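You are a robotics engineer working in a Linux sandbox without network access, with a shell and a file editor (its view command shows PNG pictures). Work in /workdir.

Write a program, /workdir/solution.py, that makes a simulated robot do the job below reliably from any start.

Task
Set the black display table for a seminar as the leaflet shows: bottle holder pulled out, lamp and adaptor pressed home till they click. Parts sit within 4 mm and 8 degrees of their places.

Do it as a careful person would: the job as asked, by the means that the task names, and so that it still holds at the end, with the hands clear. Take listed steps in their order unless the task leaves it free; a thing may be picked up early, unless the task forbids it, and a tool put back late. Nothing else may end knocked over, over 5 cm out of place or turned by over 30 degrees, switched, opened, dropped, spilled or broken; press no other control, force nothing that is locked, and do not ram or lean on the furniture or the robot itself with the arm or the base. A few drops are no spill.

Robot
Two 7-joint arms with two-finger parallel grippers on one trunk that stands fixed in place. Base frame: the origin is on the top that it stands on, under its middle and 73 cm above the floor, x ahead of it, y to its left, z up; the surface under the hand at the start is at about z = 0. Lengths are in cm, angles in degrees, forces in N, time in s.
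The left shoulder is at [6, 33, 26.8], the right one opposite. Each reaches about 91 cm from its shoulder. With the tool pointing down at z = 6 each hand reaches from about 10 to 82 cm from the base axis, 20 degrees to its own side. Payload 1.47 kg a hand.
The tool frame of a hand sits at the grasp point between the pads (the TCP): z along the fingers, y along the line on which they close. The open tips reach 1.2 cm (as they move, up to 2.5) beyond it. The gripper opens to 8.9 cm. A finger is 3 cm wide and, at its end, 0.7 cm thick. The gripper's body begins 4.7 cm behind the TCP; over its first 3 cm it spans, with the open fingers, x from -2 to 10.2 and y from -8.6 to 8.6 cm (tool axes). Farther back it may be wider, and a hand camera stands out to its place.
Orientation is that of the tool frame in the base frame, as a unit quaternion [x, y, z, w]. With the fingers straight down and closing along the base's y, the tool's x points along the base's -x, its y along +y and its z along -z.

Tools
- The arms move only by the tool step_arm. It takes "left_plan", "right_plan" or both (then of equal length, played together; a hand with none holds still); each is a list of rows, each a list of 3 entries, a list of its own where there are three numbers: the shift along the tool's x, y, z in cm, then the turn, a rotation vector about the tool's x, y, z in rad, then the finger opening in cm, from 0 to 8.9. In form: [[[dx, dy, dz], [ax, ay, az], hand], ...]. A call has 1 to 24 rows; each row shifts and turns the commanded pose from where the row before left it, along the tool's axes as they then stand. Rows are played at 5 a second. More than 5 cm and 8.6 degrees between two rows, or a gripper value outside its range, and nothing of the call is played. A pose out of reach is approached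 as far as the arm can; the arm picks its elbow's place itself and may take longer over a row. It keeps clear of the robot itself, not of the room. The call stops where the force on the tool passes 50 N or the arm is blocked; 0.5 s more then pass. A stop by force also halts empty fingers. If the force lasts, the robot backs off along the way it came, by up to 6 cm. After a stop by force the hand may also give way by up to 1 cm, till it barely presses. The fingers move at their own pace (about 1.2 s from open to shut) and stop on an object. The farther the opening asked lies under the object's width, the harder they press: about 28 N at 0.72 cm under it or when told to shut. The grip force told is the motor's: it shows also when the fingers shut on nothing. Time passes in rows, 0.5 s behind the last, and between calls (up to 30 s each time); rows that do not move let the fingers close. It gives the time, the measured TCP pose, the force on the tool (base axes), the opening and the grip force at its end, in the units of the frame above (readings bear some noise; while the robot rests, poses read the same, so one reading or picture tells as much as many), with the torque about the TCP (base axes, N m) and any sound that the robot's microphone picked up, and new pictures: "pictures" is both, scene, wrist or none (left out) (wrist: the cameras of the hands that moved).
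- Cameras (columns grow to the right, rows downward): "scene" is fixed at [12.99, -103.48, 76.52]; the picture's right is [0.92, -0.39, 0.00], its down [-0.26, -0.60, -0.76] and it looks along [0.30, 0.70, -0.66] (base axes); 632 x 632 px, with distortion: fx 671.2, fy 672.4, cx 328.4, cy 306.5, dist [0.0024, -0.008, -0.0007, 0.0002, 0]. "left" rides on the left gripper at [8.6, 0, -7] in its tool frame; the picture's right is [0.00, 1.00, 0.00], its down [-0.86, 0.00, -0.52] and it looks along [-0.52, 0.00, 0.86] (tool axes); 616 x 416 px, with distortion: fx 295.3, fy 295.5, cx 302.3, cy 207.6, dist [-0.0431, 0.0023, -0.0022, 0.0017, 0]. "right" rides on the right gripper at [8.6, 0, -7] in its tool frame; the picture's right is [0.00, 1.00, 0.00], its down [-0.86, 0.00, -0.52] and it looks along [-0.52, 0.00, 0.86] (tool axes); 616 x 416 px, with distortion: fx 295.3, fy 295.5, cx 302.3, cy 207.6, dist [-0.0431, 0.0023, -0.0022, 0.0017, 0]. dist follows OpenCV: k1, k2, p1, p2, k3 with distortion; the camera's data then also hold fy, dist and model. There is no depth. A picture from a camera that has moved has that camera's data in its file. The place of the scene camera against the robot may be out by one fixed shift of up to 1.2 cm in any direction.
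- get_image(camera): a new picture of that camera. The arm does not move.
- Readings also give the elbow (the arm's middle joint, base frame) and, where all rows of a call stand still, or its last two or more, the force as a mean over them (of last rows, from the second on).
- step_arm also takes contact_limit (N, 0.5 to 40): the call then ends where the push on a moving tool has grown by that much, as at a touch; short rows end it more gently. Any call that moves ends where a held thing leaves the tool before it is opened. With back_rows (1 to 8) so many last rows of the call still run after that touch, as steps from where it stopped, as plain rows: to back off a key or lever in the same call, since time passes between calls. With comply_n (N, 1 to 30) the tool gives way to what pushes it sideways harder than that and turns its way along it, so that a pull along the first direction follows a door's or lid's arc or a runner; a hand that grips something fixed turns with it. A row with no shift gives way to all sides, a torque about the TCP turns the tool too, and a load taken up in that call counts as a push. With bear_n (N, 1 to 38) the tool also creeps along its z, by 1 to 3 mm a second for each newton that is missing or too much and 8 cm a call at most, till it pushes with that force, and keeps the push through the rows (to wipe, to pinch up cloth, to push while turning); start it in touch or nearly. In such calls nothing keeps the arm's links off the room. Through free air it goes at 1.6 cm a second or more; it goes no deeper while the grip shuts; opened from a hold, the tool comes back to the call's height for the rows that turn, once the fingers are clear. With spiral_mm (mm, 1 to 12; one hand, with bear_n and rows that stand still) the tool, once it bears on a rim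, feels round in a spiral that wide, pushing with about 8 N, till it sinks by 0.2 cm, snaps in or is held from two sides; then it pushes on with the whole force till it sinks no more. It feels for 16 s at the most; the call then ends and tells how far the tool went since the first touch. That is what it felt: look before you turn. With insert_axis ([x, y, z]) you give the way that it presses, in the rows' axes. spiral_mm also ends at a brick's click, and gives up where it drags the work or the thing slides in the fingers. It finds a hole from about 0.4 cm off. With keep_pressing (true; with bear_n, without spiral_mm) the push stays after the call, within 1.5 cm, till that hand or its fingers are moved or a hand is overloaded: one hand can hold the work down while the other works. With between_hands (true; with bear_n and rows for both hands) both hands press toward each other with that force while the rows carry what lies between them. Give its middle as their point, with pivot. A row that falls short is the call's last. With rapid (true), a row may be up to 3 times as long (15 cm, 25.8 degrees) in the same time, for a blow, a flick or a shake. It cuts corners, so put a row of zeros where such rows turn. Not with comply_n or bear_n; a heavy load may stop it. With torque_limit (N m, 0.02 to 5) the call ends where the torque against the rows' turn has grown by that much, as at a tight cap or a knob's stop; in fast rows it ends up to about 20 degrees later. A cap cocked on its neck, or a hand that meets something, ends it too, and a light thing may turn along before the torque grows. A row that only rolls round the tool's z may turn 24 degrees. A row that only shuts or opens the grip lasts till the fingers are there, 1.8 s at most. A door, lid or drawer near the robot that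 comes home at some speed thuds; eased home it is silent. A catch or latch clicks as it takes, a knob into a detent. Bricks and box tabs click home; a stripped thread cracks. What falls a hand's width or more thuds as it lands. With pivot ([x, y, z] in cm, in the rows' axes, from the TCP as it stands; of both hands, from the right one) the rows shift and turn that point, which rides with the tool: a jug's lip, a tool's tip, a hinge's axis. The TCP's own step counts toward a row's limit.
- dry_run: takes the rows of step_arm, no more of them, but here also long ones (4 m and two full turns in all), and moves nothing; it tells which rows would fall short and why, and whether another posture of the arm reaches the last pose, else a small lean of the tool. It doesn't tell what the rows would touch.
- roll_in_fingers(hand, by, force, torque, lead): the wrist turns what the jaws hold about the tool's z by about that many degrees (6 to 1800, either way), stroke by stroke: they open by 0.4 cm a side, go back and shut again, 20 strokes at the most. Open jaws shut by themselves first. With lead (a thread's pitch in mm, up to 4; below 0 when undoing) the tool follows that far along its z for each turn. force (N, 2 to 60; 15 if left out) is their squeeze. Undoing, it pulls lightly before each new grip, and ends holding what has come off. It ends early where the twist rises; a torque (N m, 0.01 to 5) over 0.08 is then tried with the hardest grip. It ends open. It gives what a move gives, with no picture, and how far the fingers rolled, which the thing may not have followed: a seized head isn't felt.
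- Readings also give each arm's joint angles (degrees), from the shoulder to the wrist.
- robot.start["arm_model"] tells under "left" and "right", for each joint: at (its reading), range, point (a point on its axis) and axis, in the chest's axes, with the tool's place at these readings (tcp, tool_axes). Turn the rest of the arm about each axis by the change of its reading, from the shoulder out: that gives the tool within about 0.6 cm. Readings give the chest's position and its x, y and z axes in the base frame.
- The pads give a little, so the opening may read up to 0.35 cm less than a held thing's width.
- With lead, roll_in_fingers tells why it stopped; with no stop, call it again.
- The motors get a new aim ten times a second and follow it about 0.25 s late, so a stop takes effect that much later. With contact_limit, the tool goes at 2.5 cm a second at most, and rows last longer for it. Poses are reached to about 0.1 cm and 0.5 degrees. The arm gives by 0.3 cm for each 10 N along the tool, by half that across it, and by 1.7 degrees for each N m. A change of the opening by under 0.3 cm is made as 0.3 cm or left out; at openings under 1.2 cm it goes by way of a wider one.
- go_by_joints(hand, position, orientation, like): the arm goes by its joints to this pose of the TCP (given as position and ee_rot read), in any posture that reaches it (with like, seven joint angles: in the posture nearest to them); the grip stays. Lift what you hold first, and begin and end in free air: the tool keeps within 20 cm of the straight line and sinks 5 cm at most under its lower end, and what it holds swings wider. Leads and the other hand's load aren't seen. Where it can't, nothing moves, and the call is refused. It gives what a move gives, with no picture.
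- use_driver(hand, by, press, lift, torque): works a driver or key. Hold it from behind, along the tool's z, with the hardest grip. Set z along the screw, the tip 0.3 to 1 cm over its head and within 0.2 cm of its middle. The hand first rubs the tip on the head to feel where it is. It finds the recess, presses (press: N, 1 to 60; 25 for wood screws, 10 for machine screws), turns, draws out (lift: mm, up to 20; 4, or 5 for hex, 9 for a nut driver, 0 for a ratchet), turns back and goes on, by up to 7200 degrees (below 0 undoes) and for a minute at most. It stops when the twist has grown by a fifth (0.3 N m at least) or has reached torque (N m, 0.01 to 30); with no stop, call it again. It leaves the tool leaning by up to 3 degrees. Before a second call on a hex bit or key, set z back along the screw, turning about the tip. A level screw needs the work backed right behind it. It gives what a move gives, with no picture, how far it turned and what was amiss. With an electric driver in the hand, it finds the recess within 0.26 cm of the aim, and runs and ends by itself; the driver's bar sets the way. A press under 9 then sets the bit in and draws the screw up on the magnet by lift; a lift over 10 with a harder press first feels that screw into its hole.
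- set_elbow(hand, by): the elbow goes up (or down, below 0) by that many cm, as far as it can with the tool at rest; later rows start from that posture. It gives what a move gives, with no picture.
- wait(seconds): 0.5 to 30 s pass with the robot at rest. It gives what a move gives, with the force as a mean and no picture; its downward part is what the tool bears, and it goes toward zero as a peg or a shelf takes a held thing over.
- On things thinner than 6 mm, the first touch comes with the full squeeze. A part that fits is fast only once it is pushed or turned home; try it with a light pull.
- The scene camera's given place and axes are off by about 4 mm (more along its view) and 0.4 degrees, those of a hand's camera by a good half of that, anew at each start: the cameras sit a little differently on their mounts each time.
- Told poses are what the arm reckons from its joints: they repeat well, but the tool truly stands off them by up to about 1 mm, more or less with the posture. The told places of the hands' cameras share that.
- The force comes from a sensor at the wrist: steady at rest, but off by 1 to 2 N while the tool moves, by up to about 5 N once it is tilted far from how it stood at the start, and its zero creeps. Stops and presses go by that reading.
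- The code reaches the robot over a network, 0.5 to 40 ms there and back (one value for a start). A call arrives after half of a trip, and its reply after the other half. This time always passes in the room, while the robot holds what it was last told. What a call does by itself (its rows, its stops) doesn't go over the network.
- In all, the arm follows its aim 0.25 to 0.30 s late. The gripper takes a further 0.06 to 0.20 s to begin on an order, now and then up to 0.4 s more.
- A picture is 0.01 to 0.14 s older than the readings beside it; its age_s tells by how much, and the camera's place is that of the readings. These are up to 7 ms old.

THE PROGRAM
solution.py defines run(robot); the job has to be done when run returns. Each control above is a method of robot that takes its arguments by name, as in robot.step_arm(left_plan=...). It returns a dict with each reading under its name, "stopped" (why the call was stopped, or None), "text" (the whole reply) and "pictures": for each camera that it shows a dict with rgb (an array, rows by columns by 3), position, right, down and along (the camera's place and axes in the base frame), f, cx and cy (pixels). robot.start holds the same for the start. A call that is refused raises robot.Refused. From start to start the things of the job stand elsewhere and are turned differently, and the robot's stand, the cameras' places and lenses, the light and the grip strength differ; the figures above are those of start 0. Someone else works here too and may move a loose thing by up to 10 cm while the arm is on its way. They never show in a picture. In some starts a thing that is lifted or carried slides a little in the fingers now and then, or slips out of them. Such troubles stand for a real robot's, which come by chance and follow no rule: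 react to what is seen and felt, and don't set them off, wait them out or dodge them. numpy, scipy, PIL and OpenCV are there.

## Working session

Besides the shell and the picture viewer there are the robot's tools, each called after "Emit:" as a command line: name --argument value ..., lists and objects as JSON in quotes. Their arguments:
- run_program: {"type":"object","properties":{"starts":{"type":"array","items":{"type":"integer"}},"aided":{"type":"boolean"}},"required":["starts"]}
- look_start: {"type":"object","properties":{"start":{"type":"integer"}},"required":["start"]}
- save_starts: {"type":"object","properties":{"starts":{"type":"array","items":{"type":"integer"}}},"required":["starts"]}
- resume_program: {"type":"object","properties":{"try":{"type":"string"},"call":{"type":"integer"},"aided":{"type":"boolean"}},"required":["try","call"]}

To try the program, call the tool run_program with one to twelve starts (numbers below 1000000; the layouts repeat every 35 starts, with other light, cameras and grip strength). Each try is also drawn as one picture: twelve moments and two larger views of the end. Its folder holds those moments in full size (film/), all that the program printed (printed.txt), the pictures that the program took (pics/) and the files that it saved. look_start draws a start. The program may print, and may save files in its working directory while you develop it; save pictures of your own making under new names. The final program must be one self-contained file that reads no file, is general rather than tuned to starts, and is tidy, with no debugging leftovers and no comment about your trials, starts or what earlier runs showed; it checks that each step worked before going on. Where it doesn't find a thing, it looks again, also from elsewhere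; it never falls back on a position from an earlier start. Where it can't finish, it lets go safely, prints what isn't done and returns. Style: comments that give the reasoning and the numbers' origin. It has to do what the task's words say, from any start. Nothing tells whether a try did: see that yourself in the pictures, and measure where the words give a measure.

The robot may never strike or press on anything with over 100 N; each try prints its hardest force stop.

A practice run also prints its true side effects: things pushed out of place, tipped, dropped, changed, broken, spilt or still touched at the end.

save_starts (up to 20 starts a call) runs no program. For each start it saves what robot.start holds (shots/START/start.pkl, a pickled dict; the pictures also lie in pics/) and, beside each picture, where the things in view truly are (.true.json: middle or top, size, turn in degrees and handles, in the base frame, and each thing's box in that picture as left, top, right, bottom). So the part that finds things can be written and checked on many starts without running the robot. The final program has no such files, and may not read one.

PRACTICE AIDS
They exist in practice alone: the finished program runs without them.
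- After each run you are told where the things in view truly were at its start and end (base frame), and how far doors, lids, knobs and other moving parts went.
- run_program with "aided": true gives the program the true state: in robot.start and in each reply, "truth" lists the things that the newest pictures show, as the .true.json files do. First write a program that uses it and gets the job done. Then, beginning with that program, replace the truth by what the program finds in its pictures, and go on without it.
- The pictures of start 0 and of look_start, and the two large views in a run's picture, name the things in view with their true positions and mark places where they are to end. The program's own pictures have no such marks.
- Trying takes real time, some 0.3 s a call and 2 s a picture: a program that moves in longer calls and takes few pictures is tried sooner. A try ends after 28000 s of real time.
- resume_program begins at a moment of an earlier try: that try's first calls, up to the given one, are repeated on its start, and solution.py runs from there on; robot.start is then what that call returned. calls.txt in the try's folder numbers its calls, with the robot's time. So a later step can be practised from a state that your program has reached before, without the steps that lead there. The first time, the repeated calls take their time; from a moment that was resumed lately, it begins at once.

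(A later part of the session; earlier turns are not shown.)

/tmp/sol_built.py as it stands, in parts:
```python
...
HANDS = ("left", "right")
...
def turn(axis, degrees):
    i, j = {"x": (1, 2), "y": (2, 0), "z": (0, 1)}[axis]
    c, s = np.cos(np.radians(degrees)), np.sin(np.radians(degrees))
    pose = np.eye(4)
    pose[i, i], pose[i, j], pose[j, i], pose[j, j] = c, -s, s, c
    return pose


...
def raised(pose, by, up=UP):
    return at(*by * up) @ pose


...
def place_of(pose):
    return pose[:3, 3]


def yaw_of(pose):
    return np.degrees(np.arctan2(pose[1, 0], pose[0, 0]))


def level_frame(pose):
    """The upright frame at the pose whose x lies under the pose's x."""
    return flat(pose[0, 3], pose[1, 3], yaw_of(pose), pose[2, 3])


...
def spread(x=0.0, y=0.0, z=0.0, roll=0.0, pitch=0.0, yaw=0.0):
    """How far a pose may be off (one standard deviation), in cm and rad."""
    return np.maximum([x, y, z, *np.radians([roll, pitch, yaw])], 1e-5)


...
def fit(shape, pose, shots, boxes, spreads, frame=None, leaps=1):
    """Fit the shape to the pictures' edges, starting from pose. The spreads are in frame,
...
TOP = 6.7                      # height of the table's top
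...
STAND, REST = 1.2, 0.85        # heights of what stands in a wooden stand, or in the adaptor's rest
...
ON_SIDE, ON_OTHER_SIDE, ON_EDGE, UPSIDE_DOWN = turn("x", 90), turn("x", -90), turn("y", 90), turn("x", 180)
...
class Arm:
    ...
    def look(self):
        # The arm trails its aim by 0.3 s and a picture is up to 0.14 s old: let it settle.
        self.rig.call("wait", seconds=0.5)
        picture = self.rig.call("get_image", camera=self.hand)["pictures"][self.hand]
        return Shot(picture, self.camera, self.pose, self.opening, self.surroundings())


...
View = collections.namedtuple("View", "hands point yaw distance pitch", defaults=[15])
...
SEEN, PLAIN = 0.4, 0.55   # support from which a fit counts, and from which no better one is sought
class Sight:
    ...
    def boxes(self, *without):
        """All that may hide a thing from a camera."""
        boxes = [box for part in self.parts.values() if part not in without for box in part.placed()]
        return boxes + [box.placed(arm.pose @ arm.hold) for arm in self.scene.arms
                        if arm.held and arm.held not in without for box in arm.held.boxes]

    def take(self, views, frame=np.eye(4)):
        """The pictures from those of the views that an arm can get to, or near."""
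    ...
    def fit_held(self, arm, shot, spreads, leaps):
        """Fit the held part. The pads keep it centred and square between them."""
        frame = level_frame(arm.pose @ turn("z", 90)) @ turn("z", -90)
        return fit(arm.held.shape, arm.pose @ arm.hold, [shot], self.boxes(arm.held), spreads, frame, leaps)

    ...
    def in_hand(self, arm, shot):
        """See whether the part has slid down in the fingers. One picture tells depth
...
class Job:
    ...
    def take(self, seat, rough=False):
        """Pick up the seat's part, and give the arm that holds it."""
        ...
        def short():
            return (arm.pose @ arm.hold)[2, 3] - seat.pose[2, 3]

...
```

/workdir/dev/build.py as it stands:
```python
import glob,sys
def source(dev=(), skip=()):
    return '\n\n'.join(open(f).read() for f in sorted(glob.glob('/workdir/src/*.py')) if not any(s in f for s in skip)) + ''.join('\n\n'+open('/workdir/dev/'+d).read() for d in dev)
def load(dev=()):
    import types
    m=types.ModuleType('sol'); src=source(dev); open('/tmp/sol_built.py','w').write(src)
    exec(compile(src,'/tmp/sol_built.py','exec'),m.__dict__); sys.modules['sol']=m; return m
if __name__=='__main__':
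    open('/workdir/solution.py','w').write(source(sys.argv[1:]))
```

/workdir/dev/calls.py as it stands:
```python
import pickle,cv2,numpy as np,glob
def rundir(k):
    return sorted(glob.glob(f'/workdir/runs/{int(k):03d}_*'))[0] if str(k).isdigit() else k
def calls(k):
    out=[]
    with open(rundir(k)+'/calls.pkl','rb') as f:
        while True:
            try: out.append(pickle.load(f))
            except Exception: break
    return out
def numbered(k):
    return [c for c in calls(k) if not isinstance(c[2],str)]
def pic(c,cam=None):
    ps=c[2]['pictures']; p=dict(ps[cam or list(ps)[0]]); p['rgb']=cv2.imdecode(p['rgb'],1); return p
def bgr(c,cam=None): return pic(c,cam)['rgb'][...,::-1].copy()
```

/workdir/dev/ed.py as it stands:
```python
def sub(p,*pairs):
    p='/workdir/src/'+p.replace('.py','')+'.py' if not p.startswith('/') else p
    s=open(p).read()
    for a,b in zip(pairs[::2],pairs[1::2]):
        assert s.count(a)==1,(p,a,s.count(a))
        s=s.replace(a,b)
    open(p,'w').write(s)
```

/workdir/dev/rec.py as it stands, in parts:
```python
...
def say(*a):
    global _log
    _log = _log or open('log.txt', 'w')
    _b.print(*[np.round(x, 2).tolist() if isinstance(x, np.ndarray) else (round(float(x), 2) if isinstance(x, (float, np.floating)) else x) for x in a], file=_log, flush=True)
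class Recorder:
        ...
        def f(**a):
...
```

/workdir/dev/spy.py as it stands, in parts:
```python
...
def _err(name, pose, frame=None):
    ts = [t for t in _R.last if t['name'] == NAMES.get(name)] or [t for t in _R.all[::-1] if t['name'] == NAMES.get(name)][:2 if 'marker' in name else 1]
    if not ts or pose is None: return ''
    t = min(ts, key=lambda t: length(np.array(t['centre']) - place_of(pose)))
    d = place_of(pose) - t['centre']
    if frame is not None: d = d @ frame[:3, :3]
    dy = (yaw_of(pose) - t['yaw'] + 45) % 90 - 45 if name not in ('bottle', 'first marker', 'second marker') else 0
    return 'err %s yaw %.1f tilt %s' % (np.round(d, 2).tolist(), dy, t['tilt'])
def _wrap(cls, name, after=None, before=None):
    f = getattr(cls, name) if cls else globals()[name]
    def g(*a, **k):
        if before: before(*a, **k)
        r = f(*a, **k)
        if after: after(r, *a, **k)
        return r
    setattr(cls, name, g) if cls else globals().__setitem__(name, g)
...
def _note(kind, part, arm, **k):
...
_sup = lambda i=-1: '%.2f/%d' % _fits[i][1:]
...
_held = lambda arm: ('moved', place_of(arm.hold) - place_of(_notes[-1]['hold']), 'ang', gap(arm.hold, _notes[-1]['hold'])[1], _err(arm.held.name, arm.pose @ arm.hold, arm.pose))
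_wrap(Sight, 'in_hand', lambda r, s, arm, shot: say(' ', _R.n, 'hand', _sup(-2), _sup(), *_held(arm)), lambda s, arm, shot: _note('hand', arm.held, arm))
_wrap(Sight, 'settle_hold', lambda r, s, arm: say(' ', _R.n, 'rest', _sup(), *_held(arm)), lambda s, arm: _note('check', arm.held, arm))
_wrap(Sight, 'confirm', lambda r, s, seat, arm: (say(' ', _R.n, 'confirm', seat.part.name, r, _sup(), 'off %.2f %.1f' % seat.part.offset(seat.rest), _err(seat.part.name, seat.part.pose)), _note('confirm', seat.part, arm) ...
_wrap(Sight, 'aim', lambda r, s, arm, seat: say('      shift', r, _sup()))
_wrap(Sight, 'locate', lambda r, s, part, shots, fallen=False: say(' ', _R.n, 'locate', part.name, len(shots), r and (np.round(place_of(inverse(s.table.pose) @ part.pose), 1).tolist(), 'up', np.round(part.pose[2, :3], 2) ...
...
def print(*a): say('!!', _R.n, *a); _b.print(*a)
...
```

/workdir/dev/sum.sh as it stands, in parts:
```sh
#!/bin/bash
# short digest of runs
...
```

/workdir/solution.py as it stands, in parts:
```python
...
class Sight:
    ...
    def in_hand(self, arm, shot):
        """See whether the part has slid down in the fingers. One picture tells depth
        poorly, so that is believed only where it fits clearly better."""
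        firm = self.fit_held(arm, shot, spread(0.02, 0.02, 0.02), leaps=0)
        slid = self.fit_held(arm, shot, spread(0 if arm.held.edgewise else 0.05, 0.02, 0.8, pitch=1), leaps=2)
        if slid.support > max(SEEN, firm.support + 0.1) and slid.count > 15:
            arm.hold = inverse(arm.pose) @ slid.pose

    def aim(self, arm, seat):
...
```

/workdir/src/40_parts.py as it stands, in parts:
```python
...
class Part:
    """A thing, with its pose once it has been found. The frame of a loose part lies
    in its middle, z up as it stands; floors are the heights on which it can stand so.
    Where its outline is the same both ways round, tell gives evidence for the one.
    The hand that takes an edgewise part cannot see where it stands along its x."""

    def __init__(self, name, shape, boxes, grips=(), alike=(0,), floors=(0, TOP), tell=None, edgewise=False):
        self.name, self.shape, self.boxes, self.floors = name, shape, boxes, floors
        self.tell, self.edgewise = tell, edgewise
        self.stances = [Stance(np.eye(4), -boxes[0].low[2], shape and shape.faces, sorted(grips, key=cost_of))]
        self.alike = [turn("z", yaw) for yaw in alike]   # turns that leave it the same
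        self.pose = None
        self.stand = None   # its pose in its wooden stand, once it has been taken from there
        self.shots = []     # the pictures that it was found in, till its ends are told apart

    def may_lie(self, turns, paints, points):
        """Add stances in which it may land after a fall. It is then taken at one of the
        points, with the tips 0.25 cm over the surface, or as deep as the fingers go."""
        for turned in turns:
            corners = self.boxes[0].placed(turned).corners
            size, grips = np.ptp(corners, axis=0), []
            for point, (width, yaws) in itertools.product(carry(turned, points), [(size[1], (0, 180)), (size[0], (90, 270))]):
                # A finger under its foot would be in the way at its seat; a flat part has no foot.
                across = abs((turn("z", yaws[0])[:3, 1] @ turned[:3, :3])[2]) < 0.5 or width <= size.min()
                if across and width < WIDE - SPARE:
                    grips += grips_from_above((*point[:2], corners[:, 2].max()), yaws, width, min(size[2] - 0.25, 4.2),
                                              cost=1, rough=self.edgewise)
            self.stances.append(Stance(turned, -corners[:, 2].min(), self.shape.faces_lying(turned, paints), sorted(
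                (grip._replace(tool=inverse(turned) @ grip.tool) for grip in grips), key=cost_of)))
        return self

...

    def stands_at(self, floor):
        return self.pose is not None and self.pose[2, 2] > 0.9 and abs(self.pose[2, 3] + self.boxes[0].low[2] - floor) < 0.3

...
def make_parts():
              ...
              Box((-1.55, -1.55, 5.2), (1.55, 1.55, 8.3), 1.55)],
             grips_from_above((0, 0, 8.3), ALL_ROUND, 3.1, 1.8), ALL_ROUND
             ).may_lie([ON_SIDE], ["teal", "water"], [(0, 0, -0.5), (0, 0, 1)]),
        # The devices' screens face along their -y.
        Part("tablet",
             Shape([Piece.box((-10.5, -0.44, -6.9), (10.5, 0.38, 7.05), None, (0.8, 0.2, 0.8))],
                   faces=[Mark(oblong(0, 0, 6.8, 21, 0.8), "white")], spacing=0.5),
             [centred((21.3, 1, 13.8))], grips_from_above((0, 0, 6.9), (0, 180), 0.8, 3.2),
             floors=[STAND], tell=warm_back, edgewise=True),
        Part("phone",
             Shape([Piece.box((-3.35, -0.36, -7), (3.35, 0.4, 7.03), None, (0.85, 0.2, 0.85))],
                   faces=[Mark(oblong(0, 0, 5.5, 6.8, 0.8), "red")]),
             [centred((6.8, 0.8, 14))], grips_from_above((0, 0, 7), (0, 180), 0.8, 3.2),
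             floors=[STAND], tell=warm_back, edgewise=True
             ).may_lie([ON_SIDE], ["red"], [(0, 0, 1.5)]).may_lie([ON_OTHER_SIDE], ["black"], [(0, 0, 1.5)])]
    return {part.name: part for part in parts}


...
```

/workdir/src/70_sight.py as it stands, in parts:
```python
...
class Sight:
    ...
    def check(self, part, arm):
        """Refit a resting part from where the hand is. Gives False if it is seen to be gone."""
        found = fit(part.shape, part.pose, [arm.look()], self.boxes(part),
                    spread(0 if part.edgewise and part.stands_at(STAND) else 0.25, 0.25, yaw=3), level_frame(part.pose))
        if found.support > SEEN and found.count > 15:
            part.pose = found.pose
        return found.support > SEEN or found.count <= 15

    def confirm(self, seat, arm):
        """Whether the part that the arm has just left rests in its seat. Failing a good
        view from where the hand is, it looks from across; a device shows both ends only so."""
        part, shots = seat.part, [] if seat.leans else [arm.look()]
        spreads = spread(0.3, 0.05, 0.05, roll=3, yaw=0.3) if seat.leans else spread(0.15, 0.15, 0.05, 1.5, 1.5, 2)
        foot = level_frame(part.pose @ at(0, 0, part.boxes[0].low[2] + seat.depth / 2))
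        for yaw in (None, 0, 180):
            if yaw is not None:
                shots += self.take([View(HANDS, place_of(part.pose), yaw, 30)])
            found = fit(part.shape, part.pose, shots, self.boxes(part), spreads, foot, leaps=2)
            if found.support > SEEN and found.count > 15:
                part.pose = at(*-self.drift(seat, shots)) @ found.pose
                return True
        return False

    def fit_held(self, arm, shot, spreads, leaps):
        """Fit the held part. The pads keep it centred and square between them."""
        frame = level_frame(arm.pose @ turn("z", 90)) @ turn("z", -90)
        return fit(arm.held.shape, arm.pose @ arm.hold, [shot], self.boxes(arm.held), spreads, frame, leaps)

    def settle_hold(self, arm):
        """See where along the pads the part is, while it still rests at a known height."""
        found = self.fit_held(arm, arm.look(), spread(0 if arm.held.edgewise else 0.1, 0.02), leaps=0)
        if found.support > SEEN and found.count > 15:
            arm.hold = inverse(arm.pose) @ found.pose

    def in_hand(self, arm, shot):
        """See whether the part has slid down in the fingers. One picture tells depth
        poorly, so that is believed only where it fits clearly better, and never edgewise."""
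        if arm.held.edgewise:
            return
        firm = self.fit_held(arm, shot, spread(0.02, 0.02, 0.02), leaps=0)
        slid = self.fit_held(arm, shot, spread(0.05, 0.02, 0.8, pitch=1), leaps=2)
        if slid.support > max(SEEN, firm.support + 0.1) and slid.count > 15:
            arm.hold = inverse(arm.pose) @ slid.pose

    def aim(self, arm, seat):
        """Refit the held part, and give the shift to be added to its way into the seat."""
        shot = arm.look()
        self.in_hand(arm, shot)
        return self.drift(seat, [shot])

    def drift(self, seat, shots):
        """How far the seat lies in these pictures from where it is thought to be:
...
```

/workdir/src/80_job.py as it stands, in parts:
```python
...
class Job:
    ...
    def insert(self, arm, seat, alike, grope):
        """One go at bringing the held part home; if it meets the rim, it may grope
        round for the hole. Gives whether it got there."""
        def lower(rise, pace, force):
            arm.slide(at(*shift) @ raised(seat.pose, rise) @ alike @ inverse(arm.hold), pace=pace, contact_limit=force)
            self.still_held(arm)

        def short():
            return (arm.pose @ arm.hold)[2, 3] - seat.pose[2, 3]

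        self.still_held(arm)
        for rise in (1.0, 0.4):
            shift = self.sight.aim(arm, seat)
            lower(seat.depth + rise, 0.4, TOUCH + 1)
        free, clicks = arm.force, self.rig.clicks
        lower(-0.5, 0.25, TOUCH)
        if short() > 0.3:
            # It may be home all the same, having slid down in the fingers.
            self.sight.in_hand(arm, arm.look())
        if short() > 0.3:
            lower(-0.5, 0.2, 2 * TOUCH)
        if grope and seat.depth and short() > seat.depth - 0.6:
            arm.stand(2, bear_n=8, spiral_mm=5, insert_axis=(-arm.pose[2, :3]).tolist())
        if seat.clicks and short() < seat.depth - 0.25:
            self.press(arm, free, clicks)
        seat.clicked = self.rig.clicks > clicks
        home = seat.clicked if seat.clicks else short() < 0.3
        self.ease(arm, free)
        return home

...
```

```bash
cd /workdir/dev && python3 - <<'E'
from ed import sub
sub('70_sight',
'''        found = fit(part.shape, part.pose, [arm.look()], self.boxes(part),
                    spread(0 if part.edgewise and part.stands_at(STAND) else 0.25, 0.25, yaw=3), level_frame(part.pose))
''','''        found = fit(part.shape, part.pose, [arm.look()], self.boxes(part),
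                    spread(0 if part.is_end_on(arm.pose) else 0.25, 0.25, yaw=3), level_frame(part.pose))
''',
'''        view from where the hand is, it looks from across; a device shows both ends only so."""
        part, shots = seat.part, [] if seat.leans else [arm.look()]
''','''        view from where the hand is, it looks from across; a long part shows both ends only so."""
        part, shots = seat.part, [] if seat.part.is_end_on(arm.pose) and not seat.clicks else [arm.look()]
''',
'''        for yaw in (None, 0, 180):
            if yaw is not None:
                shots += self.take([View(HANDS, place_of(part.pose), yaw, 30)])
''','''        across = yaw_of(part.pose) % 180 - 90
        for yaw in (None, across, across + 180):
            if yaw is not None:
                shots += self.take([View(HANDS, place_of(part.pose), yaw, 30)])
''',
'''    def fit_held(self, arm, shot, spreads, leaps):
        """Fit the held part. The pads keep it centred and square between them."""
        frame = level_frame(arm.pose @ turn("z", 90)) @ turn("z", -90)
        return fit(arm.held.shape, arm.pose @ arm.hold, [shot], self.boxes(arm.held), spreads, frame, leaps)
''','''    def fit_held(self, arm, shot, spreads, leaps=0, slid=0.0):
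        """Fit the held part. The pads keep it centred and square between them."""
        frame = level_frame(arm.pose @ turn("z", 90)) @ turn("z", -90)
        pose = raised(arm.pose @ arm.hold, -slid)
        return fit(arm.held.shape, pose, [shot], self.boxes(arm.held), spreads, frame, leaps)
''',
'spread(0 if arm.held.edgewise else 0.1, 0.02), leaps=0)','spread(0 if arm.held.is_end_on(arm.pose) else 0.1, 0.02))',
'''        poorly, so that is believed only where it fits clearly better, and never edgewise."""
        if arm.held.edgewise:
            return
        firm = self.fit_held(arm, shot, spread(0.02, 0.02, 0.02), leaps=0)
        slid = self.fit_held(arm, shot, spread(0.05, 0.02, 0.8, pitch=1), leaps=2)
        if slid.support > max(SEEN, firm.support + 0.1) and slid.count > 15:
''','''        poorly, so that is believed only where it fits clearly better."""
        firm = self.fit_held(arm, shot, spread(0.02, 0.02, 0.02))
        slid = max((self.fit_held(arm, shot, spread(0.05, 0.02, 0.4, pitch=1), 2, down) for down in (0, 0.8, 1.6, 2.4)),
                   key=lambda found: found.support * (found.count > 15))
        if slid.support > max(SEEN, firm.support + 0.08) and slid.count > 15:
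''',
'''        """Refit the held part, and give the shift to be added to its way into the seat."""
        shot = arm.look()
        self.in_hand(arm, shot)
''','''        """Refit the held part, and give the shift to be added to its way into the seat.
        A device, seen edge-on, would only be misjudged."""
        shot = arm.look()
        if not seat.leans:
            self.in_hand(arm, shot)
''')
sub('80_job','''        if short() > 0.3:
            # It may be home all the same, having slid down in the fingers.
            self.sight.in_hand(arm, arm.look())
''','''        if short() > 0.3 and not seat.ledge:
            # It may be home all the same, having slid down in the fingers.
            self.sight.in_hand(arm, arm.look())
''')
sub('40_parts',
'''    Where its outline is the same both ways round, tell gives evidence for the one.
    The hand that takes an edgewise part cannot see where it stands along its x."""

    def __init__(self, name, shape, boxes, grips=(), alike=(0,), floors=(0, TOP), tell=None, edgewise=False):
        self.name, self.shape, self.boxes, self.floors = name, shape, boxes, floors
        self.tell, self.edgewise = tell, edgewise
''','''    Where its outline is the same both ways round, tell gives evidence for the one."""

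    def __init__(self, name, shape, boxes, grips=(), alike=(0,), floors=(0, TOP), tell=None):
        self.name, self.shape, self.boxes, self.floors, self.tell = name, shape, boxes, floors, tell
''',
'def may_lie(self, turns, paints, points):','def may_lie(self, turns, paints, points, rough=False):',
'cost=1, rough=self.edgewise)','cost=1, rough=rough)',
'''    def stands_at(self, floor):''','''    def is_end_on(self, tool):
        """Whether it is long and lies along the hand's gaze, which then cannot tell where it ends."""
        return self.boxes[0].high[0] > 3.2 and abs(self.pose[:3, 1] @ tool[:3, 1]) > 0.7

    def stands_at(self, floor):''',
'floors=[STAND], tell=warm_back, edgewise=True),','floors=[STAND], tell=warm_back),',
'''floors=[STAND], tell=warm_back, edgewise=True
             ).may_lie([ON_SIDE], ["red"], [(0, 0, 1.5)]).may_lie([ON_OTHER_SIDE], ["black"], [(0, 0, 1.5)])]''',
'''floors=[STAND], tell=warm_back
             ).may_lie([ON_SIDE], ["red"], [(0, 0, 1.5)], rough=True
                       ).may_lie([ON_OTHER_SIDE], ["black"], [(0, 0, 1.5)], rough=True)]''')
sub('/workdir/dev/spy.py',"_sup(-2), _sup(), *_held(arm))","_sup(-5), '%.2f' % max(f.support for f in _fits[-4:]), *_held(arm))",
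"_wrap(Sight, 'aim', lambda r, s, arm, seat: say('      shift', r, _sup()))",
"_wrap(Sight, 'aim', lambda r, s, arm, seat: say('      shift', r, _sup(), *([_err(arm.held.name, arm.pose @ arm.hold, arm.pose)] if seat.leans else [])), lambda s, arm, seat: seat.leans and _note('hand', arm.held, arm))")
E
cd .. && python3 dev/build.py rec.py spy.py && cd dev && OMP_NUM_THREADS=1 python3 dry.py 0
```

```text
0 bloc:l2.3 mark:r0.0 mark:r0.4 adap:r0.5 post:r0.0 head:r1.4 bott:l0.0 tabl:r0.8 phon:r0.0 | hops 112 29s
```

```bash
cd /workdir && sed -i 's/return self.boxes\[0\].high\[0\] > 3.2 and abs/return self.boxes[0].low[0] < -3.2 and abs/' src/40_parts.py && python3 dev/build.py rec.py spy.py
```

```text
(no output)
```

Emit:
run_program --starts '[71,88,80,102,55,52]' --aided true

```text
start 71: the program ran to its end; ended at 728 s after 456 calls; force stops 0; side effects: none; picture: runs/018_start71/film.png
truly, at the start (base frame, cm): small bottle middle [19.5, -12.0, 8.3], turned 79.0 degrees; display tablet middle [40.5, -55.2, 8.1], turned -7.0 degrees; phone middle [39.9, -59.9, 8.2], turned -7.0 degrees; board marker middle [47.5, 18.1, 7.1], turned -127.0 degrees; board marker middle [44.0, 13.3, 7.1], turned -127.0 degrees; pen block middle [19.0, -20.3, 2.2], turned -170.0 degrees; lamp post middle [51.2, 7.6, 9.7], turned -127.0 degrees; lamp head middle [22.0, -42.4, 1.0], turned -150.0 degrees; mains adaptor middle [17.1, -31.3, 3.0], turned -43.0 degrees; leaflet middle [58.0, -25.9, 20.0], turned -90.0 degrees; display table bottle holder middle [35.5, -3.6, 5.0], slid to 0.0 (shut 0.0, open 8.6); marker board middle [49.4, 12.7, 1.8], turned -127.0 degrees; adaptor rest middle [23.9, -27.6, 1.3], turned -90.0 degrees; device block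 middle [40.2, -57.6, 1.5], turned -97.0 degrees
truly, at the end (base frame, cm): small bottle middle [25.3, -3.6, 9.5], turned 54.0 degrees; display tablet middle [28.9, -23.6, 11.2], turned 90.0 degrees; phone middle [29.1, -40.6, 11.5], turned 90.0 degrees; board marker middle [39.6, -13.4, 11.4], turned -66.0 degrees; board marker middle [39.5, -16.7, 11.4], turned -22.0 degrees; pen block middle [39.6, -15.1, 6.9], turned 90.0 degrees; lamp post middle [39.6, -44.3, 12.7], turned -180.0 degrees; lamp head middle [39.8, -38.7, 20.8], turned -92.0 degrees; mains adaptor middle [40.1, -32.2, 8.3], turned 90.0 degrees
truly, parts that move: display table bottle holder slides from 0 (shut) to 86 (open) mm: 0 at the start, 0 to 86 on the way, 86 at the end

start 88: the program ran to its end; ended at 470 s after 235 calls; force stops 0; side effects: none; picture: runs/018_start88/film.png
truly, at the start (base frame, cm): small bottle middle [9.9, 3.0, 8.3], turned -22.0 degrees; display tablet middle [32.2, -54.8, 8.1], turned -7.0 degrees; phone middle [31.7, -59.5, 8.2], turned -7.0 degrees; board marker middle [39.7, 22.9, 7.1], turned -101.0 degrees; board marker middle [38.6, 17.0, 7.1], turned -101.0 degrees; pen block middle [19.2, -36.1, 2.2], turned 124.0 degrees; lamp post middle [47.6, 15.1, 9.7], turned -101.0 degrees; lamp head middle [18.1, -47.8, 1.0], turned 3.0 degrees; mains adaptor middle [11.9, -8.2, 3.0], turned 71.0 degrees; display table bottle holder middle [35.5, -3.6, 5.0], slid to 0.0 (shut 0.0, open 8.6); leaflet middle [55.7, -19.1, 20.0], turned -84.0 degrees; marker board middle [43.7, 18.9, 1.8], turned -101.0 degrees; adaptor rest middle [23.9, -27.6, 1.3], turned -90.0 degrees; model table middle [27.2, 28.5, 2.7], turned -90.0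 degrees; model table rest middle [27.4, 33.2, 1.4], turned -90.0 degrees; device block middle [31.9, -57.2, 1.5], turned -97.0 degrees
truly, at the end (base frame, cm): small bottle middle [9.9, 3.0, 8.3], turned -22.0 degrees; display tablet middle [32.2, -54.8, 8.1], turned -7.0 degrees; phone middle [31.7, -59.5, 8.2], turned -7.0 degrees; board marker middle [39.7, -13.3, 11.4], turned 140.0 degrees; board marker middle [39.6, -16.6, 11.4], turned -10.0 degrees; pen block middle [39.7, -15.0, 6.9], turned 90.0 degrees; lamp post middle [47.6, 15.1, 9.7], turned -101.0 degrees; lamp head middle [18.1, -47.8, 1.0], turned 3.0 degrees; mains adaptor middle [4.5, 13.1, 1.5], turned 48.0 degrees
truly, parts that move: display table bottle holder slides from 0 (shut) to 86 (open) mm: 0 at the start, 0 to 0 on the way, 0 at the end
Trouble: the left arm did not arrive: stopped (left hand): the held thing left the tool; the commanded pose is now the measured one
Trouble: no hand gets at the adaptor
Trouble: no hand gets at the adaptor
Trouble: no hand gets at the adaptor
Trouble: no hand gets at the adaptor
Not done: put the adaptor in its place
Not done: put the lamp post in its place
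Not done: put the lamp head in its place
Not done: pull the bottle holder out
Not done: put the bottle in its place
Not done: put the tablet in its place
Not done: put the phone in its place

start 80: the program ran to its end; ended at 846 s after 524 calls; force stops 0; side effects: none; picture: runs/018_start80/film.png
truly, at the start (base frame, cm): small bottle middle [25.2, 35.0, 8.3], turned -2.0 degrees; display tablet middle [34.9, -30.7, 8.1], turned -7.0 degrees; phone middle [34.3, -35.4, 8.2], turned -7.0 degrees; board marker middle [32.2, 34.3, 7.1], turned -90.0 degrees; board marker middle [32.2, 28.3, 7.1], turned -90.0 degrees; pen block middle [9.9, 12.5, 2.2], turned -6.0 degrees; lamp post middle [41.4, 28.1, 9.7], turned -90.0 degrees; mains adaptor middle [26.5, 19.2, 3.0], turned -56.0 degrees; leaflet middle [55.7, 0.4, 20.0], turned -84.0 degrees; marker board middle [36.9, 31.1, 1.8], turned -90.0 degrees; model table middle [27.2, 48.4, 2.7], turned -90.0 degrees; display table bottle holder middle [35.5, 16.4, 5.0], slid to 0.0 (shut 0.0, open 8.6); model star base middle [44.2, 56.9, 2.2], turned -90.0 degrees; model table rest middle [27.4, 53.1, 1.4], turned -90.0 degrees; model bottle middle [31.8, 61.4, 3.5], turned -90.0 degrees; model tablet middle [27.6, 61.4, 3.0], turned -90.0 degrees
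truly, at the end (base frame, cm): small bottle middle [25.3, 16.3, 9.5], turned -57.0 degrees; board marker middle [39.6, 6.5, 11.4], turned 3.0 degrees; board marker middle [39.6, 3.2, 11.4], turned 62.0 degrees; pen block middle [39.6, 4.9, 6.9], turned -90.0 degrees; lamp post middle [39.6, -24.3, 12.7], turned 0.0 degrees; lamp head middle [39.8, -18.7, 20.9], turned -92.0 degrees; mains adaptor middle [40.1, -12.0, 8.3], turned -90.0 degrees
truly, parts that move: display table bottle holder slides from 0 (shut) to 86 (open) mm: 0 at the start, 0 to 86 on the way, 86 at the end
Trouble: the left hand fell short of its aim

start 102: the program ran to its end; ended at 80 s after 57 calls; force stops 6, the hardest at 50 N; side effects: none; picture: runs/018_start102/film.png
truly, at the start (base frame, cm): display tablet middle [32.0, -62.6, 8.1], turned 9.0 degrees; phone middle [32.7, -67.3, 8.2], turned 9.0 degrees; board marker middle [43.6, 5.6, 7.1], turned -105.0 degrees; board marker middle [42.0, -0.2, 7.1], turned -105.0 degrees; pen block middle [25.3, -51.2, 2.2], turned 78.0 degrees; lamp post middle [50.8, -2.8, 9.7], turned -105.0 degrees; lamp head middle [11.0, -52.3, 1.0], turned 122.0 degrees; mains adaptor middle [24.7, -24.5, 1.5], turned -148.0 degrees; grey castor wheel middle [18.3, -81.8, 0.9], turned -90.0 degrees; grey castor wheel middle [18.3, -90.2, 0.9], turned -90.0 degrees; display table bottle holder middle [35.5, -13.6, 5.0], slid to 0.0 (shut 0.0, open 8.6); marker board middle [47.3, 1.3, 1.8], turned -105.0 degrees; castor stem middle [18.3, -97.5, 2.8], turned -90.0 degrees; device block middle [32.4, -65.0, 1.5], turned -81.0 degrees; castor body middle [32.4, -87.3, 2.8], turned -90.0 degrees; leaflet middle [56.8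, -32.3, 20.0], turned -89.0 degrees
truly, at the end (base frame, cm): small bottle middle [11.7, -8.8, 8.3], turned 30.0 degrees; display tablet middle [32.0, -62.6, 8.1], turned 9.0 degrees; phone middle [32.7, -67.3, 8.2], turned 9.0 degrees; board marker middle [43.6, 5.6, 7.1], turned -105.0 degrees; board marker middle [42.0, -0.2, 7.1], turned -105.0 degrees; pen block middle [25.3, -51.2, 2.2], turned 78.0 degrees; lamp post middle [50.8, -2.8, 9.7], turned -105.0 degrees; lamp head middle [11.0, -52.3, 1.0], turned 122.0 degrees; mains adaptor middle [24.7, -24.5, 1.5], turned -148.0 degrees
truly, parts that move: display table bottle holder slides from 0 (shut) to 86 (open) mm: 0 at the start, 0 to 0 on the way, 0 at the end
Trouble: the left arm did not arrive: stopped (left hand): the force on the tool passed its limit at 50 N (the readings are from after the stop); the commanded pose is now the measured one
Trouble: the left arm did not arrive: stopped (left hand): the force on the tool passed its limit at 50 N (the readings are from after the stop); the commanded pose is now the measured one
Trouble: the left arm did not arrive: stopped (left hand): the force on the tool passed its limit at 50 N (the readings are from after the stop); the commanded pose is now the measured one
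Trouble: the left arm did not arrive: stopped (left hand): the force on the tool passed its limit at 50 N (the readings are from after the stop); the commanded pose is now the measured one
Trouble: the left arm did not arrive: stopped (left hand): the force on the tool passed its limit at 50 N (the readings are from after the stop); the commanded pose is now the measured one
Not done: put the pen block in its place
Not done: put the first marker in its place
Not done: put the second marker in its place
Not done: put the adaptor in its place
Not done: put the lamp post in its place
Not done: put the lamp head in its place
Not done: pull the bottle holder out
Not done: put the bottle in its place
Not done: put the tablet in its place
Not done: put the phone in its place

start 55: the program ran to its end; ended at 737 s after 464 calls; force stops 0; side effects: none; picture: runs/018_start55/film.png
truly, at the start (base frame, cm): small bottle middle [21.2, 15.7, 8.3], turned 19.0 degrees; display tablet middle [38.4, -49.6, 8.1], turned 10.0 degrees; phone middle [39.3, -54.3, 8.2], turned 10.0 degrees; board marker middle [38.1, 18.8, 7.1], turned -65.0 degrees; board marker middle [40.6, 13.4, 7.1], turned -65.0 degrees; lamp post middle [49.1, 17.1, 9.7], turned -65.0 degrees; lamp head middle [7.2, -23.5, 1.0], turned -4.0 degrees; mains adaptor middle [23.3, -46.0, 3.0], turned 110.0 degrees; leaflet middle [50.7, -14.8, 20.0], turned -89.0 degrees; castor body middle [27.5, -72.3, 2.8], turned -90.0 degrees; display table bottle holder middle [30.5, 1.4, 5.0], slid to 0.0 (shut 0.0, open 8.6); body rest middle [28.0, -72.2, 1.5], turned -90.0 degrees; grey castor wheel middle [13.3, -66.8, 0.9], turned -90.0 degrees; grey castor wheel middle [13.3, -75.2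, 0.9], turned -90.0 degrees; marker board middle [43.7, 17.9, 1.8], turned -65.0 degrees; castor stem middle [13.3, -82.5, 2.8], turned -90.0 degrees
truly, at the end (base frame, cm): small bottle middle [20.5, 1.2, 9.5], turned -4.0 degrees; display tablet middle [23.9, -18.5, 11.2], turned 90.0 degrees; phone middle [24.1, -35.7, 11.5], turned 90.0 degrees; board marker middle [34.6, -8.4, 11.4], turned -156.0 degrees; board marker middle [34.6, -11.7, 11.4], turned 21.0 degrees; pen block middle [34.6, -10.0, 6.9], turned -90.0 degrees; lamp post middle [34.6, -39.3, 12.7], turned 0.0 degrees; lamp head middle [34.6, -33.7, 21.0], turned -90.0 degrees; mains adaptor middle [35.1, -27.1, 8.3], turned -90.0 degrees
truly, parts that move: display table bottle holder slides from 0 (shut) to 86 (open) mm: 0 at the start, 0 to 86 on the way, 86 at the end

start 52: the program ran to its end; ended at 340 s after 155 calls; force stops 0; side effects: none; picture: runs/018_start52/film.png
truly, at the start (base frame, cm): small bottle middle [11.4, 8.2, 8.3], turned 45.0 degrees; display tablet middle [31.1, -34.6, 8.1], turned -7.0 degrees; phone middle [30.6, -39.3, 8.2], turned -7.0 degrees; board marker middle [30.3, 36.5, 7.1], turned -77.0 degrees; board marker middle [31.7, 30.6, 7.1], turned -77.0 degrees; pen block middle [3.6, -12.9, 2.2], turned -152.0 degrees; lamp post middle [40.7, 32.5, 9.7], turned -77.0 degrees; lamp head middle [15.7, -21.4, 1.0], turned -58.0 degrees; mains adaptor middle [12.8, 22.1, 3.0], turned 177.0 degrees; leaflet middle [46.8, -3.6, 20.0], turned -95.0 degrees; marker board middle [35.6, 34.4, 1.8], turned -77.0 degrees; display table bottle holder middle [25.5, 16.4, 5.0], slid to 0.0 (shut 0.0, open 8.6); model table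 middle [17.1, 48.5, 2.7], turned -90.0 degrees; model star base middle [34.1, 56.9, 2.2], turned -90.0 degrees; model table rest middle [17.4, 53.2, 1.4], turned -90.0 degrees; model tablet middle [17.6, 61.4, 3.0], turned -90.0 degrees
truly, at the end (base frame, cm): small bottle middle [11.4, 8.2, 8.3], turned 45.0 degrees; display tablet middle [31.1, -34.6, 8.1], turned -7.0 degrees; phone middle [30.6, -39.3, 8.2], turned -7.0 degrees; board marker middle [30.3, 36.5, 7.1], turned -77.0 degrees; board marker middle [31.7, 30.6, 7.1], turned -77.0 degrees; pen block middle [4.7, -16.7, 1.6], turned -156.0 degrees; lamp post middle [40.7, 32.5, 9.7], turned -77.0 degrees; lamp head middle [15.7, -21.4, 1.0], turned -58.0 degrees; mains adaptor middle [12.8, 22.1, 3.0], turned 177.0 degrees
truly, parts that move: display table bottle holder slides from 0 (shut) to 86 (open) mm: 0 at the start, 0 to 0 on the way, 0 at the end
Trouble: the pen block slipped out of the fingers
Trouble: no hand gets at the pen block
Trouble: no hand gets at the pen block
Trouble: no hand gets at the pen block
Trouble: no hand gets at the pen block
Not done: put the pen block in its place
Not done: put the first marker in its place
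Not done: put the second marker in its place
Not done: put the adaptor in its place
Not done: put the lamp post in its place
Not done: put the lamp head in its place
Not done: pull the bottle holder out
Not done: put the bottle in its place
Not done: put the tablet in its place
Not done: put the phone in its place
```

View /workdir/runs/018_start102/film.png

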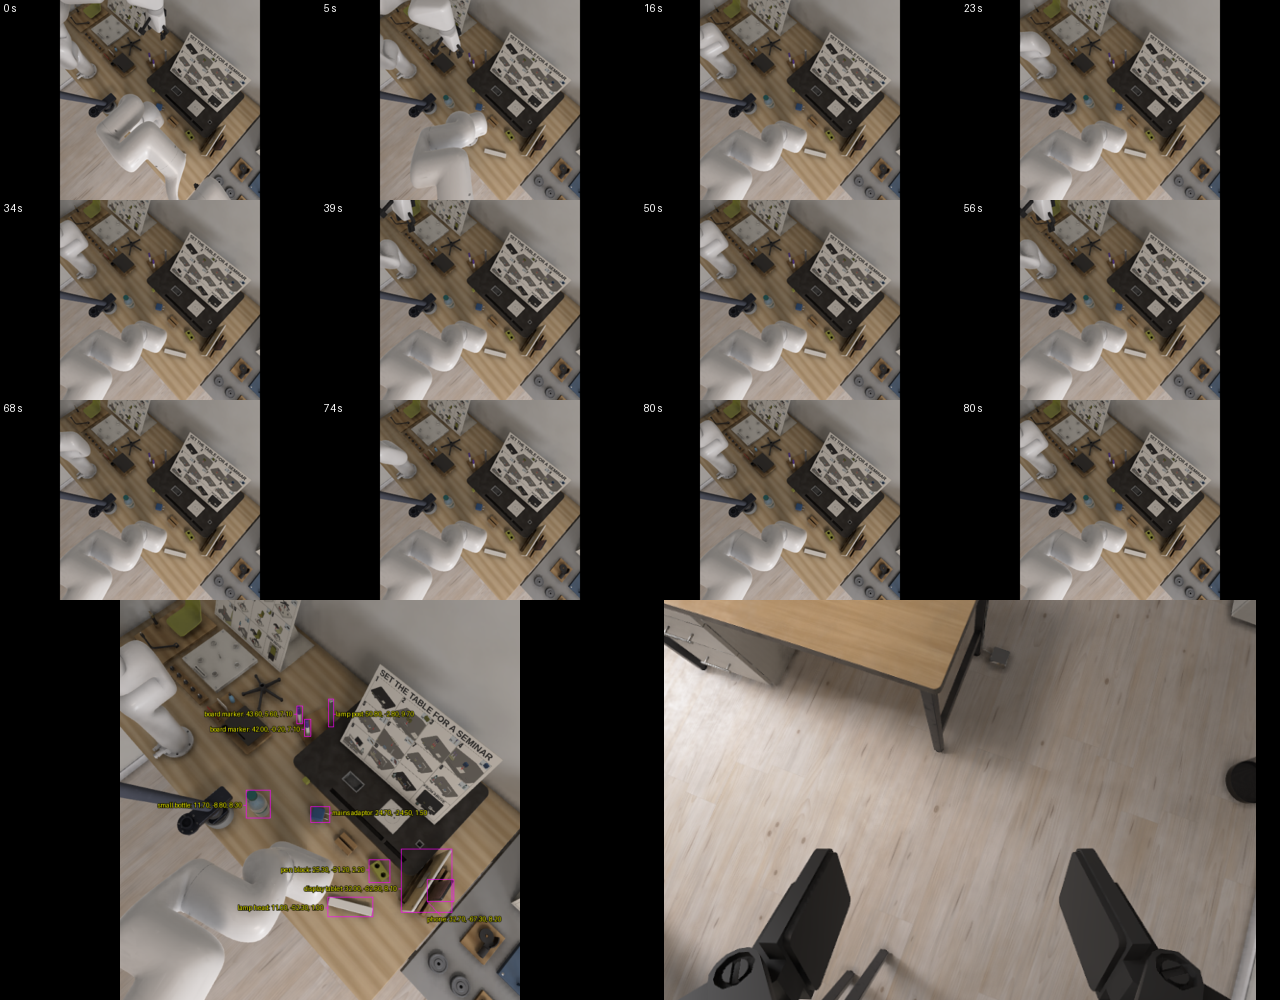

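```bash
cd /workdir && bash dev/sum.sh runs/018_*; cd dev; python3 - <<'E'
from calls import *
C=numbered('/workdir/runs/018_start102')
for n,c in enumerate(C):
    if c[0]=='go_by_joints' and c[1]['hand']=='left' and n<40: print(n,np.round(c[1]['position']),np.round(c[1]['like']),'->',c[2]['left_position'],np.round(c[2]['left_joint angles']),c[2]['left_wrist_force'],bool(c[2]['stopped']))
E
```

```text
## 018_start102 END 79.8 cpu 2.09
   !! 11 Trouble: the force on the tool passed its limit at 50 N (the readings are from after the stop)
   !! 22 Trouble: the force on the tool passed its limit at 50 N (the readings are from after the stop)
   !! 33 Trouble: the force on the tool passed its limit at 50 N (the readings are from after the stop)
   !! 44 Trouble: the force on the tool passed its limit at 50 N (the readings are from after the stop)
   !! 55 Trouble: the force on the tool passed its limit at 50 N (the readings are from after the stop)
   !! 56 Not done: put the pen block in its place
   !! 56 Not done: put the first marker in its place
   !! 56 Not done: put the second marker in its place
   !! 56 Not done: put the adaptor in its place
   !! 56 Not done: put the lamp post in its place
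   !! 56 Not done: put the lamp head in its place
   !! 56 Not done: pull the bottle holder out
   !! 56 Not done: put the bottle in its place
   !! 56 Not done: put the tablet in its place
   !! 56 Not done: put the phone in its place
JUDGE bloc [-4.4,-19.2,2.2]; mark [13.9,37.6,7.1]; mark [12.3,31.8,7.1]; adap [-5.0,7.5,1.5] y-148 t90; post [21.1,29.2,9.7]; head [-18.7,-20.3,1.0]; bott [-18.0,23.2,8.3]; tabl [2.3,-30.6,8.1]; phon [3.0,-35.3,8.2] y9 t0
## 018_start52 END 340.3 cpu 111.55
=pen block 
   !! 71 Trouble: the pen block slipped out of the fingers
     LETGO pen block True [3.61,-12.82,11.61]
     97 locate pen block 4 ([-14.9,-14.8,1.6],'up',[-0.0,1.0,0.0]) err [0.06,-0.06,0.0] yaw -0.4 tilt 90
=pen block 
     detour pen block None
   !! 97 Trouble: no hand gets at the pen block
     114 locate pen block 4 ([-14.9,-14.8,1.6],'up',[-0.0,1.0,0.0]) err [0.06,-0.03,0.0] yaw -0.6 tilt 90
=pen block 
     detour pen block None
   !! 114 Trouble: no hand gets at the pen block
     131 locate pen block 4 ([-14.9,-14.8,1.6],'up',[-0.0,1.0,0.0]) err [0.04,-0.04,0.0] yaw -0.5 tilt 90
=pen block 
     detour pen block None
   !! 131 Trouble: no hand gets at the pen block
     148 locate pen block 4 ([-14.9,-14.8,1.6],'up',[-0.0,1.0,0.0]) err [0.04,-0.03,0.0] yaw -0.5 tilt 90
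=pen block 
     detour pen block None
   !! 148 Trouble: no hand gets at the pen block
   !! 154 Not done: put the pen block in its place
   !! 154 Not done: put the first marker in its place
   !! 154 Not done: put the second marker in its place
   !! 154 Not done: put the adaptor in its place
   !! 154 Not done: put the lamp post in its place
   !! 154 Not done: put the lamp head in its place
   !! 154 Not done: pull the bottle holder out
   !! 154 Not done: put the bottle in its place
   !! 154 Not done: put the tablet in its place
   !! 154 Not done: put the phone in its place
JUDGE bloc [-15.0,-14.7,1.6] y-156 t90; mark [10.6,38.4,7.1]; mark [12.0,32.6,7.1]; adap [-6.9,24.1,3.0]; post [21.0,34.4,9.7]; head [-4.0,-19.4,1.0]; bott [-8.3,10.2,8.3]; tabl [11.4,-32.6,8.1]; phon [10.9,-37.3,8.2] y-7 t0
## 018_start55 END 736.6 cpu 99.58
=pen block =first marker =second marker sp =adaptor sp =lamp post =lamp head 
     detour lamp head (np.float64(6.9),[9.0,21.0,1.0])
sp == pull 338 =bottle =tablet =phone 
JUDGE bloc [9.9,7.0,6.9]; mark [9.9,8.6,11.4]; mark [9.9,5.3,11.4]; adap [10.4,-10.1,8.3]; post [9.9,-22.3,12.7]; head [9.9,-16.8,21.0]; bott [-4.2,18.2,9.5]; tabl [-0.8,-1.5,11.2] y90 t34; phon [-0.6,-18.8,11.5] y90 t32
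## 018_start71 END 728.4 cpu 85.11
=pen block =first marker sp =second marker sp =adaptor sp =lamp post =lamp head sp == pull 293 
     detour bottle (np.float64(0.0),[9.0,-15.0,8.3])
=bottle =tablet =phone 
JUDGE bloc [9.9,6.9,6.9]; mark [9.9,8.6,11.4]; mark [9.8,5.3,11.4]; adap [10.4,-10.2,8.3]; post [9.9,-22.3,12.7]; head [10.1,-16.8,20.8]; bott [-4.4,18.4,9.5]; tabl [-0.8,-1.6,11.2] y90 t34; phon [-0.6,-18.6,11.5] y90 t32
## 018_start80 END 846.2 cpu 98.08
=pen block =first marker =second marker sp =adaptor sp =lamp post =lamp head 
     detour lamp head (np.float64(8.5),[9.0,-21.0,1.0])
   !! 314 Trouble: the left hand fell short of its aim
     LETGO lamp head False [11.92,-20.99,4.61]
=lamp head REF sp == pull 373 =bottle =tablet =phone 
JUDGE bloc [9.9,6.9,6.9]; mark [9.9,8.5,11.4]; mark [9.9,5.2,11.4]; adap [10.4,-10.0,8.3]; post [9.9,-22.3,12.7]; head [10.1,-16.7,20.9]; bott [-4.4,18.3,9.5]; tabl [-0.8,-1.3,11.2] y90 t34; phon [-0.6,-18.4,11.5] y90 t32
## 018_start88 END 469.8 cpu 142.05
=pen block =first marker =second marker =adaptor 
      # 176 go_by_joints 297.5 heard: thud | stopped (left hand): the held thing left the tool
   !! 176 Trouble: the held thing left the tool
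     LETGO adaptor True [19.65,4.15,44.6]
     190 locate adaptor 4 ([-25.1,35.1,1.5],'up',[-0.0,1.0,0.0]) err [0.15,0.02,-0.0] yaw -1.6 tilt 90
=adaptor 
     detour adaptor None
   !! 190 Trouble: no hand gets at the adaptor
     203 locate adaptor 4 ([-25.1,35.1,1.5],'up',[-0.0,1.0,0.0]) err [0.11,0.03,-0.0] yaw -1.1 tilt 90
=adaptor 
     detour adaptor None
   !! 203 Trouble: no hand gets at the adaptor
     216 locate adaptor 4 ([-25.2,35.1,1.6],'up',[-0.12,0.99,-0.01]) err [0.06,0.01,0.07] yaw -1.9 tilt 90
=adaptor 
     detour adaptor None
   !! 216 Trouble: no hand gets at the adaptor
     229 locate adaptor 4 ([-25.1,35.1,1.5],'up',[-0.0,1.0,0.0]) err [0.1,0.04,-0.0] yaw -0.9 tilt 90
=adaptor 
     detour adaptor None
   !! 229 Trouble: no hand gets at the adaptor
   !! 234 Not done: put the adaptor in its place
   !! 234 Not done: put the lamp post in its place
   !! 234 Not done: put the lamp head in its place
   !! 234 Not done: pull the bottle holder out
   !! 234 Not done: put the bottle in its place
   !! 234 Not done: put the tablet in its place
   !! 234 Not done: put the phone in its place
JUDGE bloc [10.0,7.0,6.9]; mark [10.0,8.7,11.4]; mark [9.9,5.4,11.4]; adap [-25.2,35.1,1.5] y48 t90; post [17.9,37.1,9.7]; head [-11.6,-25.8,1.0]; bott [-19.8,25.0,8.3]; tabl [2.5,-32.8,8.1]; phon [2.0,-37.6,8.2] y-7 t0
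5 [21. 22. 45.] [  25.  -36.    0.  109.    9.  123. -151.] -> [20.57, 22.03, 45.43] [  24.  -36.    0.  109.    9.  123. -152.] [0.3, 0.0, 0.7] False
8 [34. 36. 47.] [ -13.  -26.    0.  101.    7.  110. -121.] -> [34.11, 35.85, 46.7] [ -10.  -26.   -2.  101.    7.  110. -120.] [0.0, 0.1, 0.0] False
9 [33. 60. 48.] [-50. -17.   0.  94.   5.  97. -91.] -> [32.8, 60.36, 48.26] [-48. -17.  -0.  94.   5.  97. -91.] [0.0, 0.2, 0.1] False
10 [11. 81. 50.] [-86.  -7.   0.  86.   4.  84. -61.] -> [10.88, 80.98, 49.74] [-82.  -7.  -4.  86.   3.  84. -60.] [0.2, -0.1, 0.0] False
11 [-25.  81.  51.] [-123.    2.    0.   78.    2.   71.  -30.] -> [-5.56, 84.42, 50.69] [-89.  -4. -14.  83.   1.  77. -45.] [0.7, -0.3, 0.2] True
14 [27. 69. 49.] [-51. -14. -10.  92.   4.  92. -81.] -> [27.5, 68.6, 48.66] [-51. -14.  -9.  92.   4.  92. -81.] [0.7, 0.0, 0.2] False
15 [35. 40. 47.] [ -13.  -25.   -5.  100.    6.  108. -116.] -> [35.04, 39.81, 46.96] [ -11.  -26.   -6.  101.    6.  107. -116.] [0.0, -0.1, 0.1] False
16 [21. 22. 45.] [  25.  -36.    0.  109.    9.  123. -151.] -> [20.5, 21.98, 45.38] [  24.  -36.    0.  109.    9.  123. -152.] [0.1, -0.2, 0.1] False
19 [34. 36. 47.] [ -13.  -26.    0.  101.    7.  110. -121.] -> [34.04, 35.88, 46.75] [ -10.  -26.   -1.  101.    7.  110. -120.] [-0.1, 0.1, 0.4] False
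20 [33. 60. 48.] [-50. -17.   0.  94.   5.  97. -91.] -> [32.68, 60.5, 48.22] [-48. -17.  -1.  94.   5.  97. -91.] [0.2, 0.3, 0.1] False
21 [11. 81. 50.] [-86.  -7.   0.  86.   4.  84. -61.] -> [10.52, 80.99, 49.74] [-83.  -7.  -3.  86.   4.  84. -61.] [0.1, 0.2, 0.1] False
22 [-25.  81.  51.] [-123.    2.    0.   78.    2.   71.  -30.] -> [-7.59, 84.34, 50.87] [-90.  -4. -15.  83.   2.  75. -45.] [0.3, -0.2, -0.7] True
25 [27. 69. 49.] [-52. -14. -10.  92.   4.  91. -80.] -> [26.83, 69.38, 48.75] [-53. -14.  -9.  92.   4.  92. -80.] [0.2, -0.2, 0.2] False
26 [35. 40. 47.] [ -14.  -25.   -5.  100.    7.  107. -116.] -> [35.12, 40.06, 46.95] [ -12.  -26.   -6.  101.    6.  107. -115.] [0.1, 0.0, 0.2] False
27 [21. 22. 45.] [  25.  -36.    0.  109.    9.  123. -151.] -> [20.51, 21.96, 45.37] [  24.  -36.    1.  109.    9.  123. -152.] [0.2, -0.1, 0.0] False
30 [34. 36. 47.] [ -13.  -27.    0.  101.    7.  110. -121.] -> [34.15, 35.83, 46.7] [ -10.  -26.   -1.  101.    7.  110. -120.] [-0.1, 0.0, 0.1] False
31 [33. 60. 48.] [-50. -17.   0.  94.   5.  97. -91.] -> [32.9, 60.39, 48.22] [-48. -17.  -0.  94.   5.  97. -91.] [0.1, 0.2, 0.1] False
32 [11. 81. 50.] [-86.  -7.   0.  86.   4.  84. -61.] -> [10.66, 80.94, 49.79] [-83.  -7.  -3.  86.   3.  84. -60.] [0.3, 0.0, 0.1] False
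33 [-25.  81.  51.] [-123.    2.    0.   78.    2.   71.  -30.] -> [-5.81, 84.27, 50.48] [-90.  -3. -14.  83.   2.  77. -46.] [0.6, 0.1, -0.4] True
36 [27. 69. 49.] [-52. -14.  -9.  91.   4.  93. -81.] -> [27.39, 68.62, 48.63] [-51. -14.  -9.  92.   4.  92. -81.] [-0.4, 0.1, 0.2] False
37 [35. 40. 47.] [ -13.  -25.   -5.  100.    7.  108. -116.] -> [35.04, 39.91, 47.04] [ -12.  -25.   -6.  100.    6.  108. -115.] [-0.1, -0.1, 0.0] False
38 [21. 22. 45.] [  25.  -36.    0.  109.    9.  123. -151.] -> [20.51, 22.06, 45.34] [  24.  -36.    0.  109.    9.  123. -152.] [0.2, 0.1, 0.2] False
```

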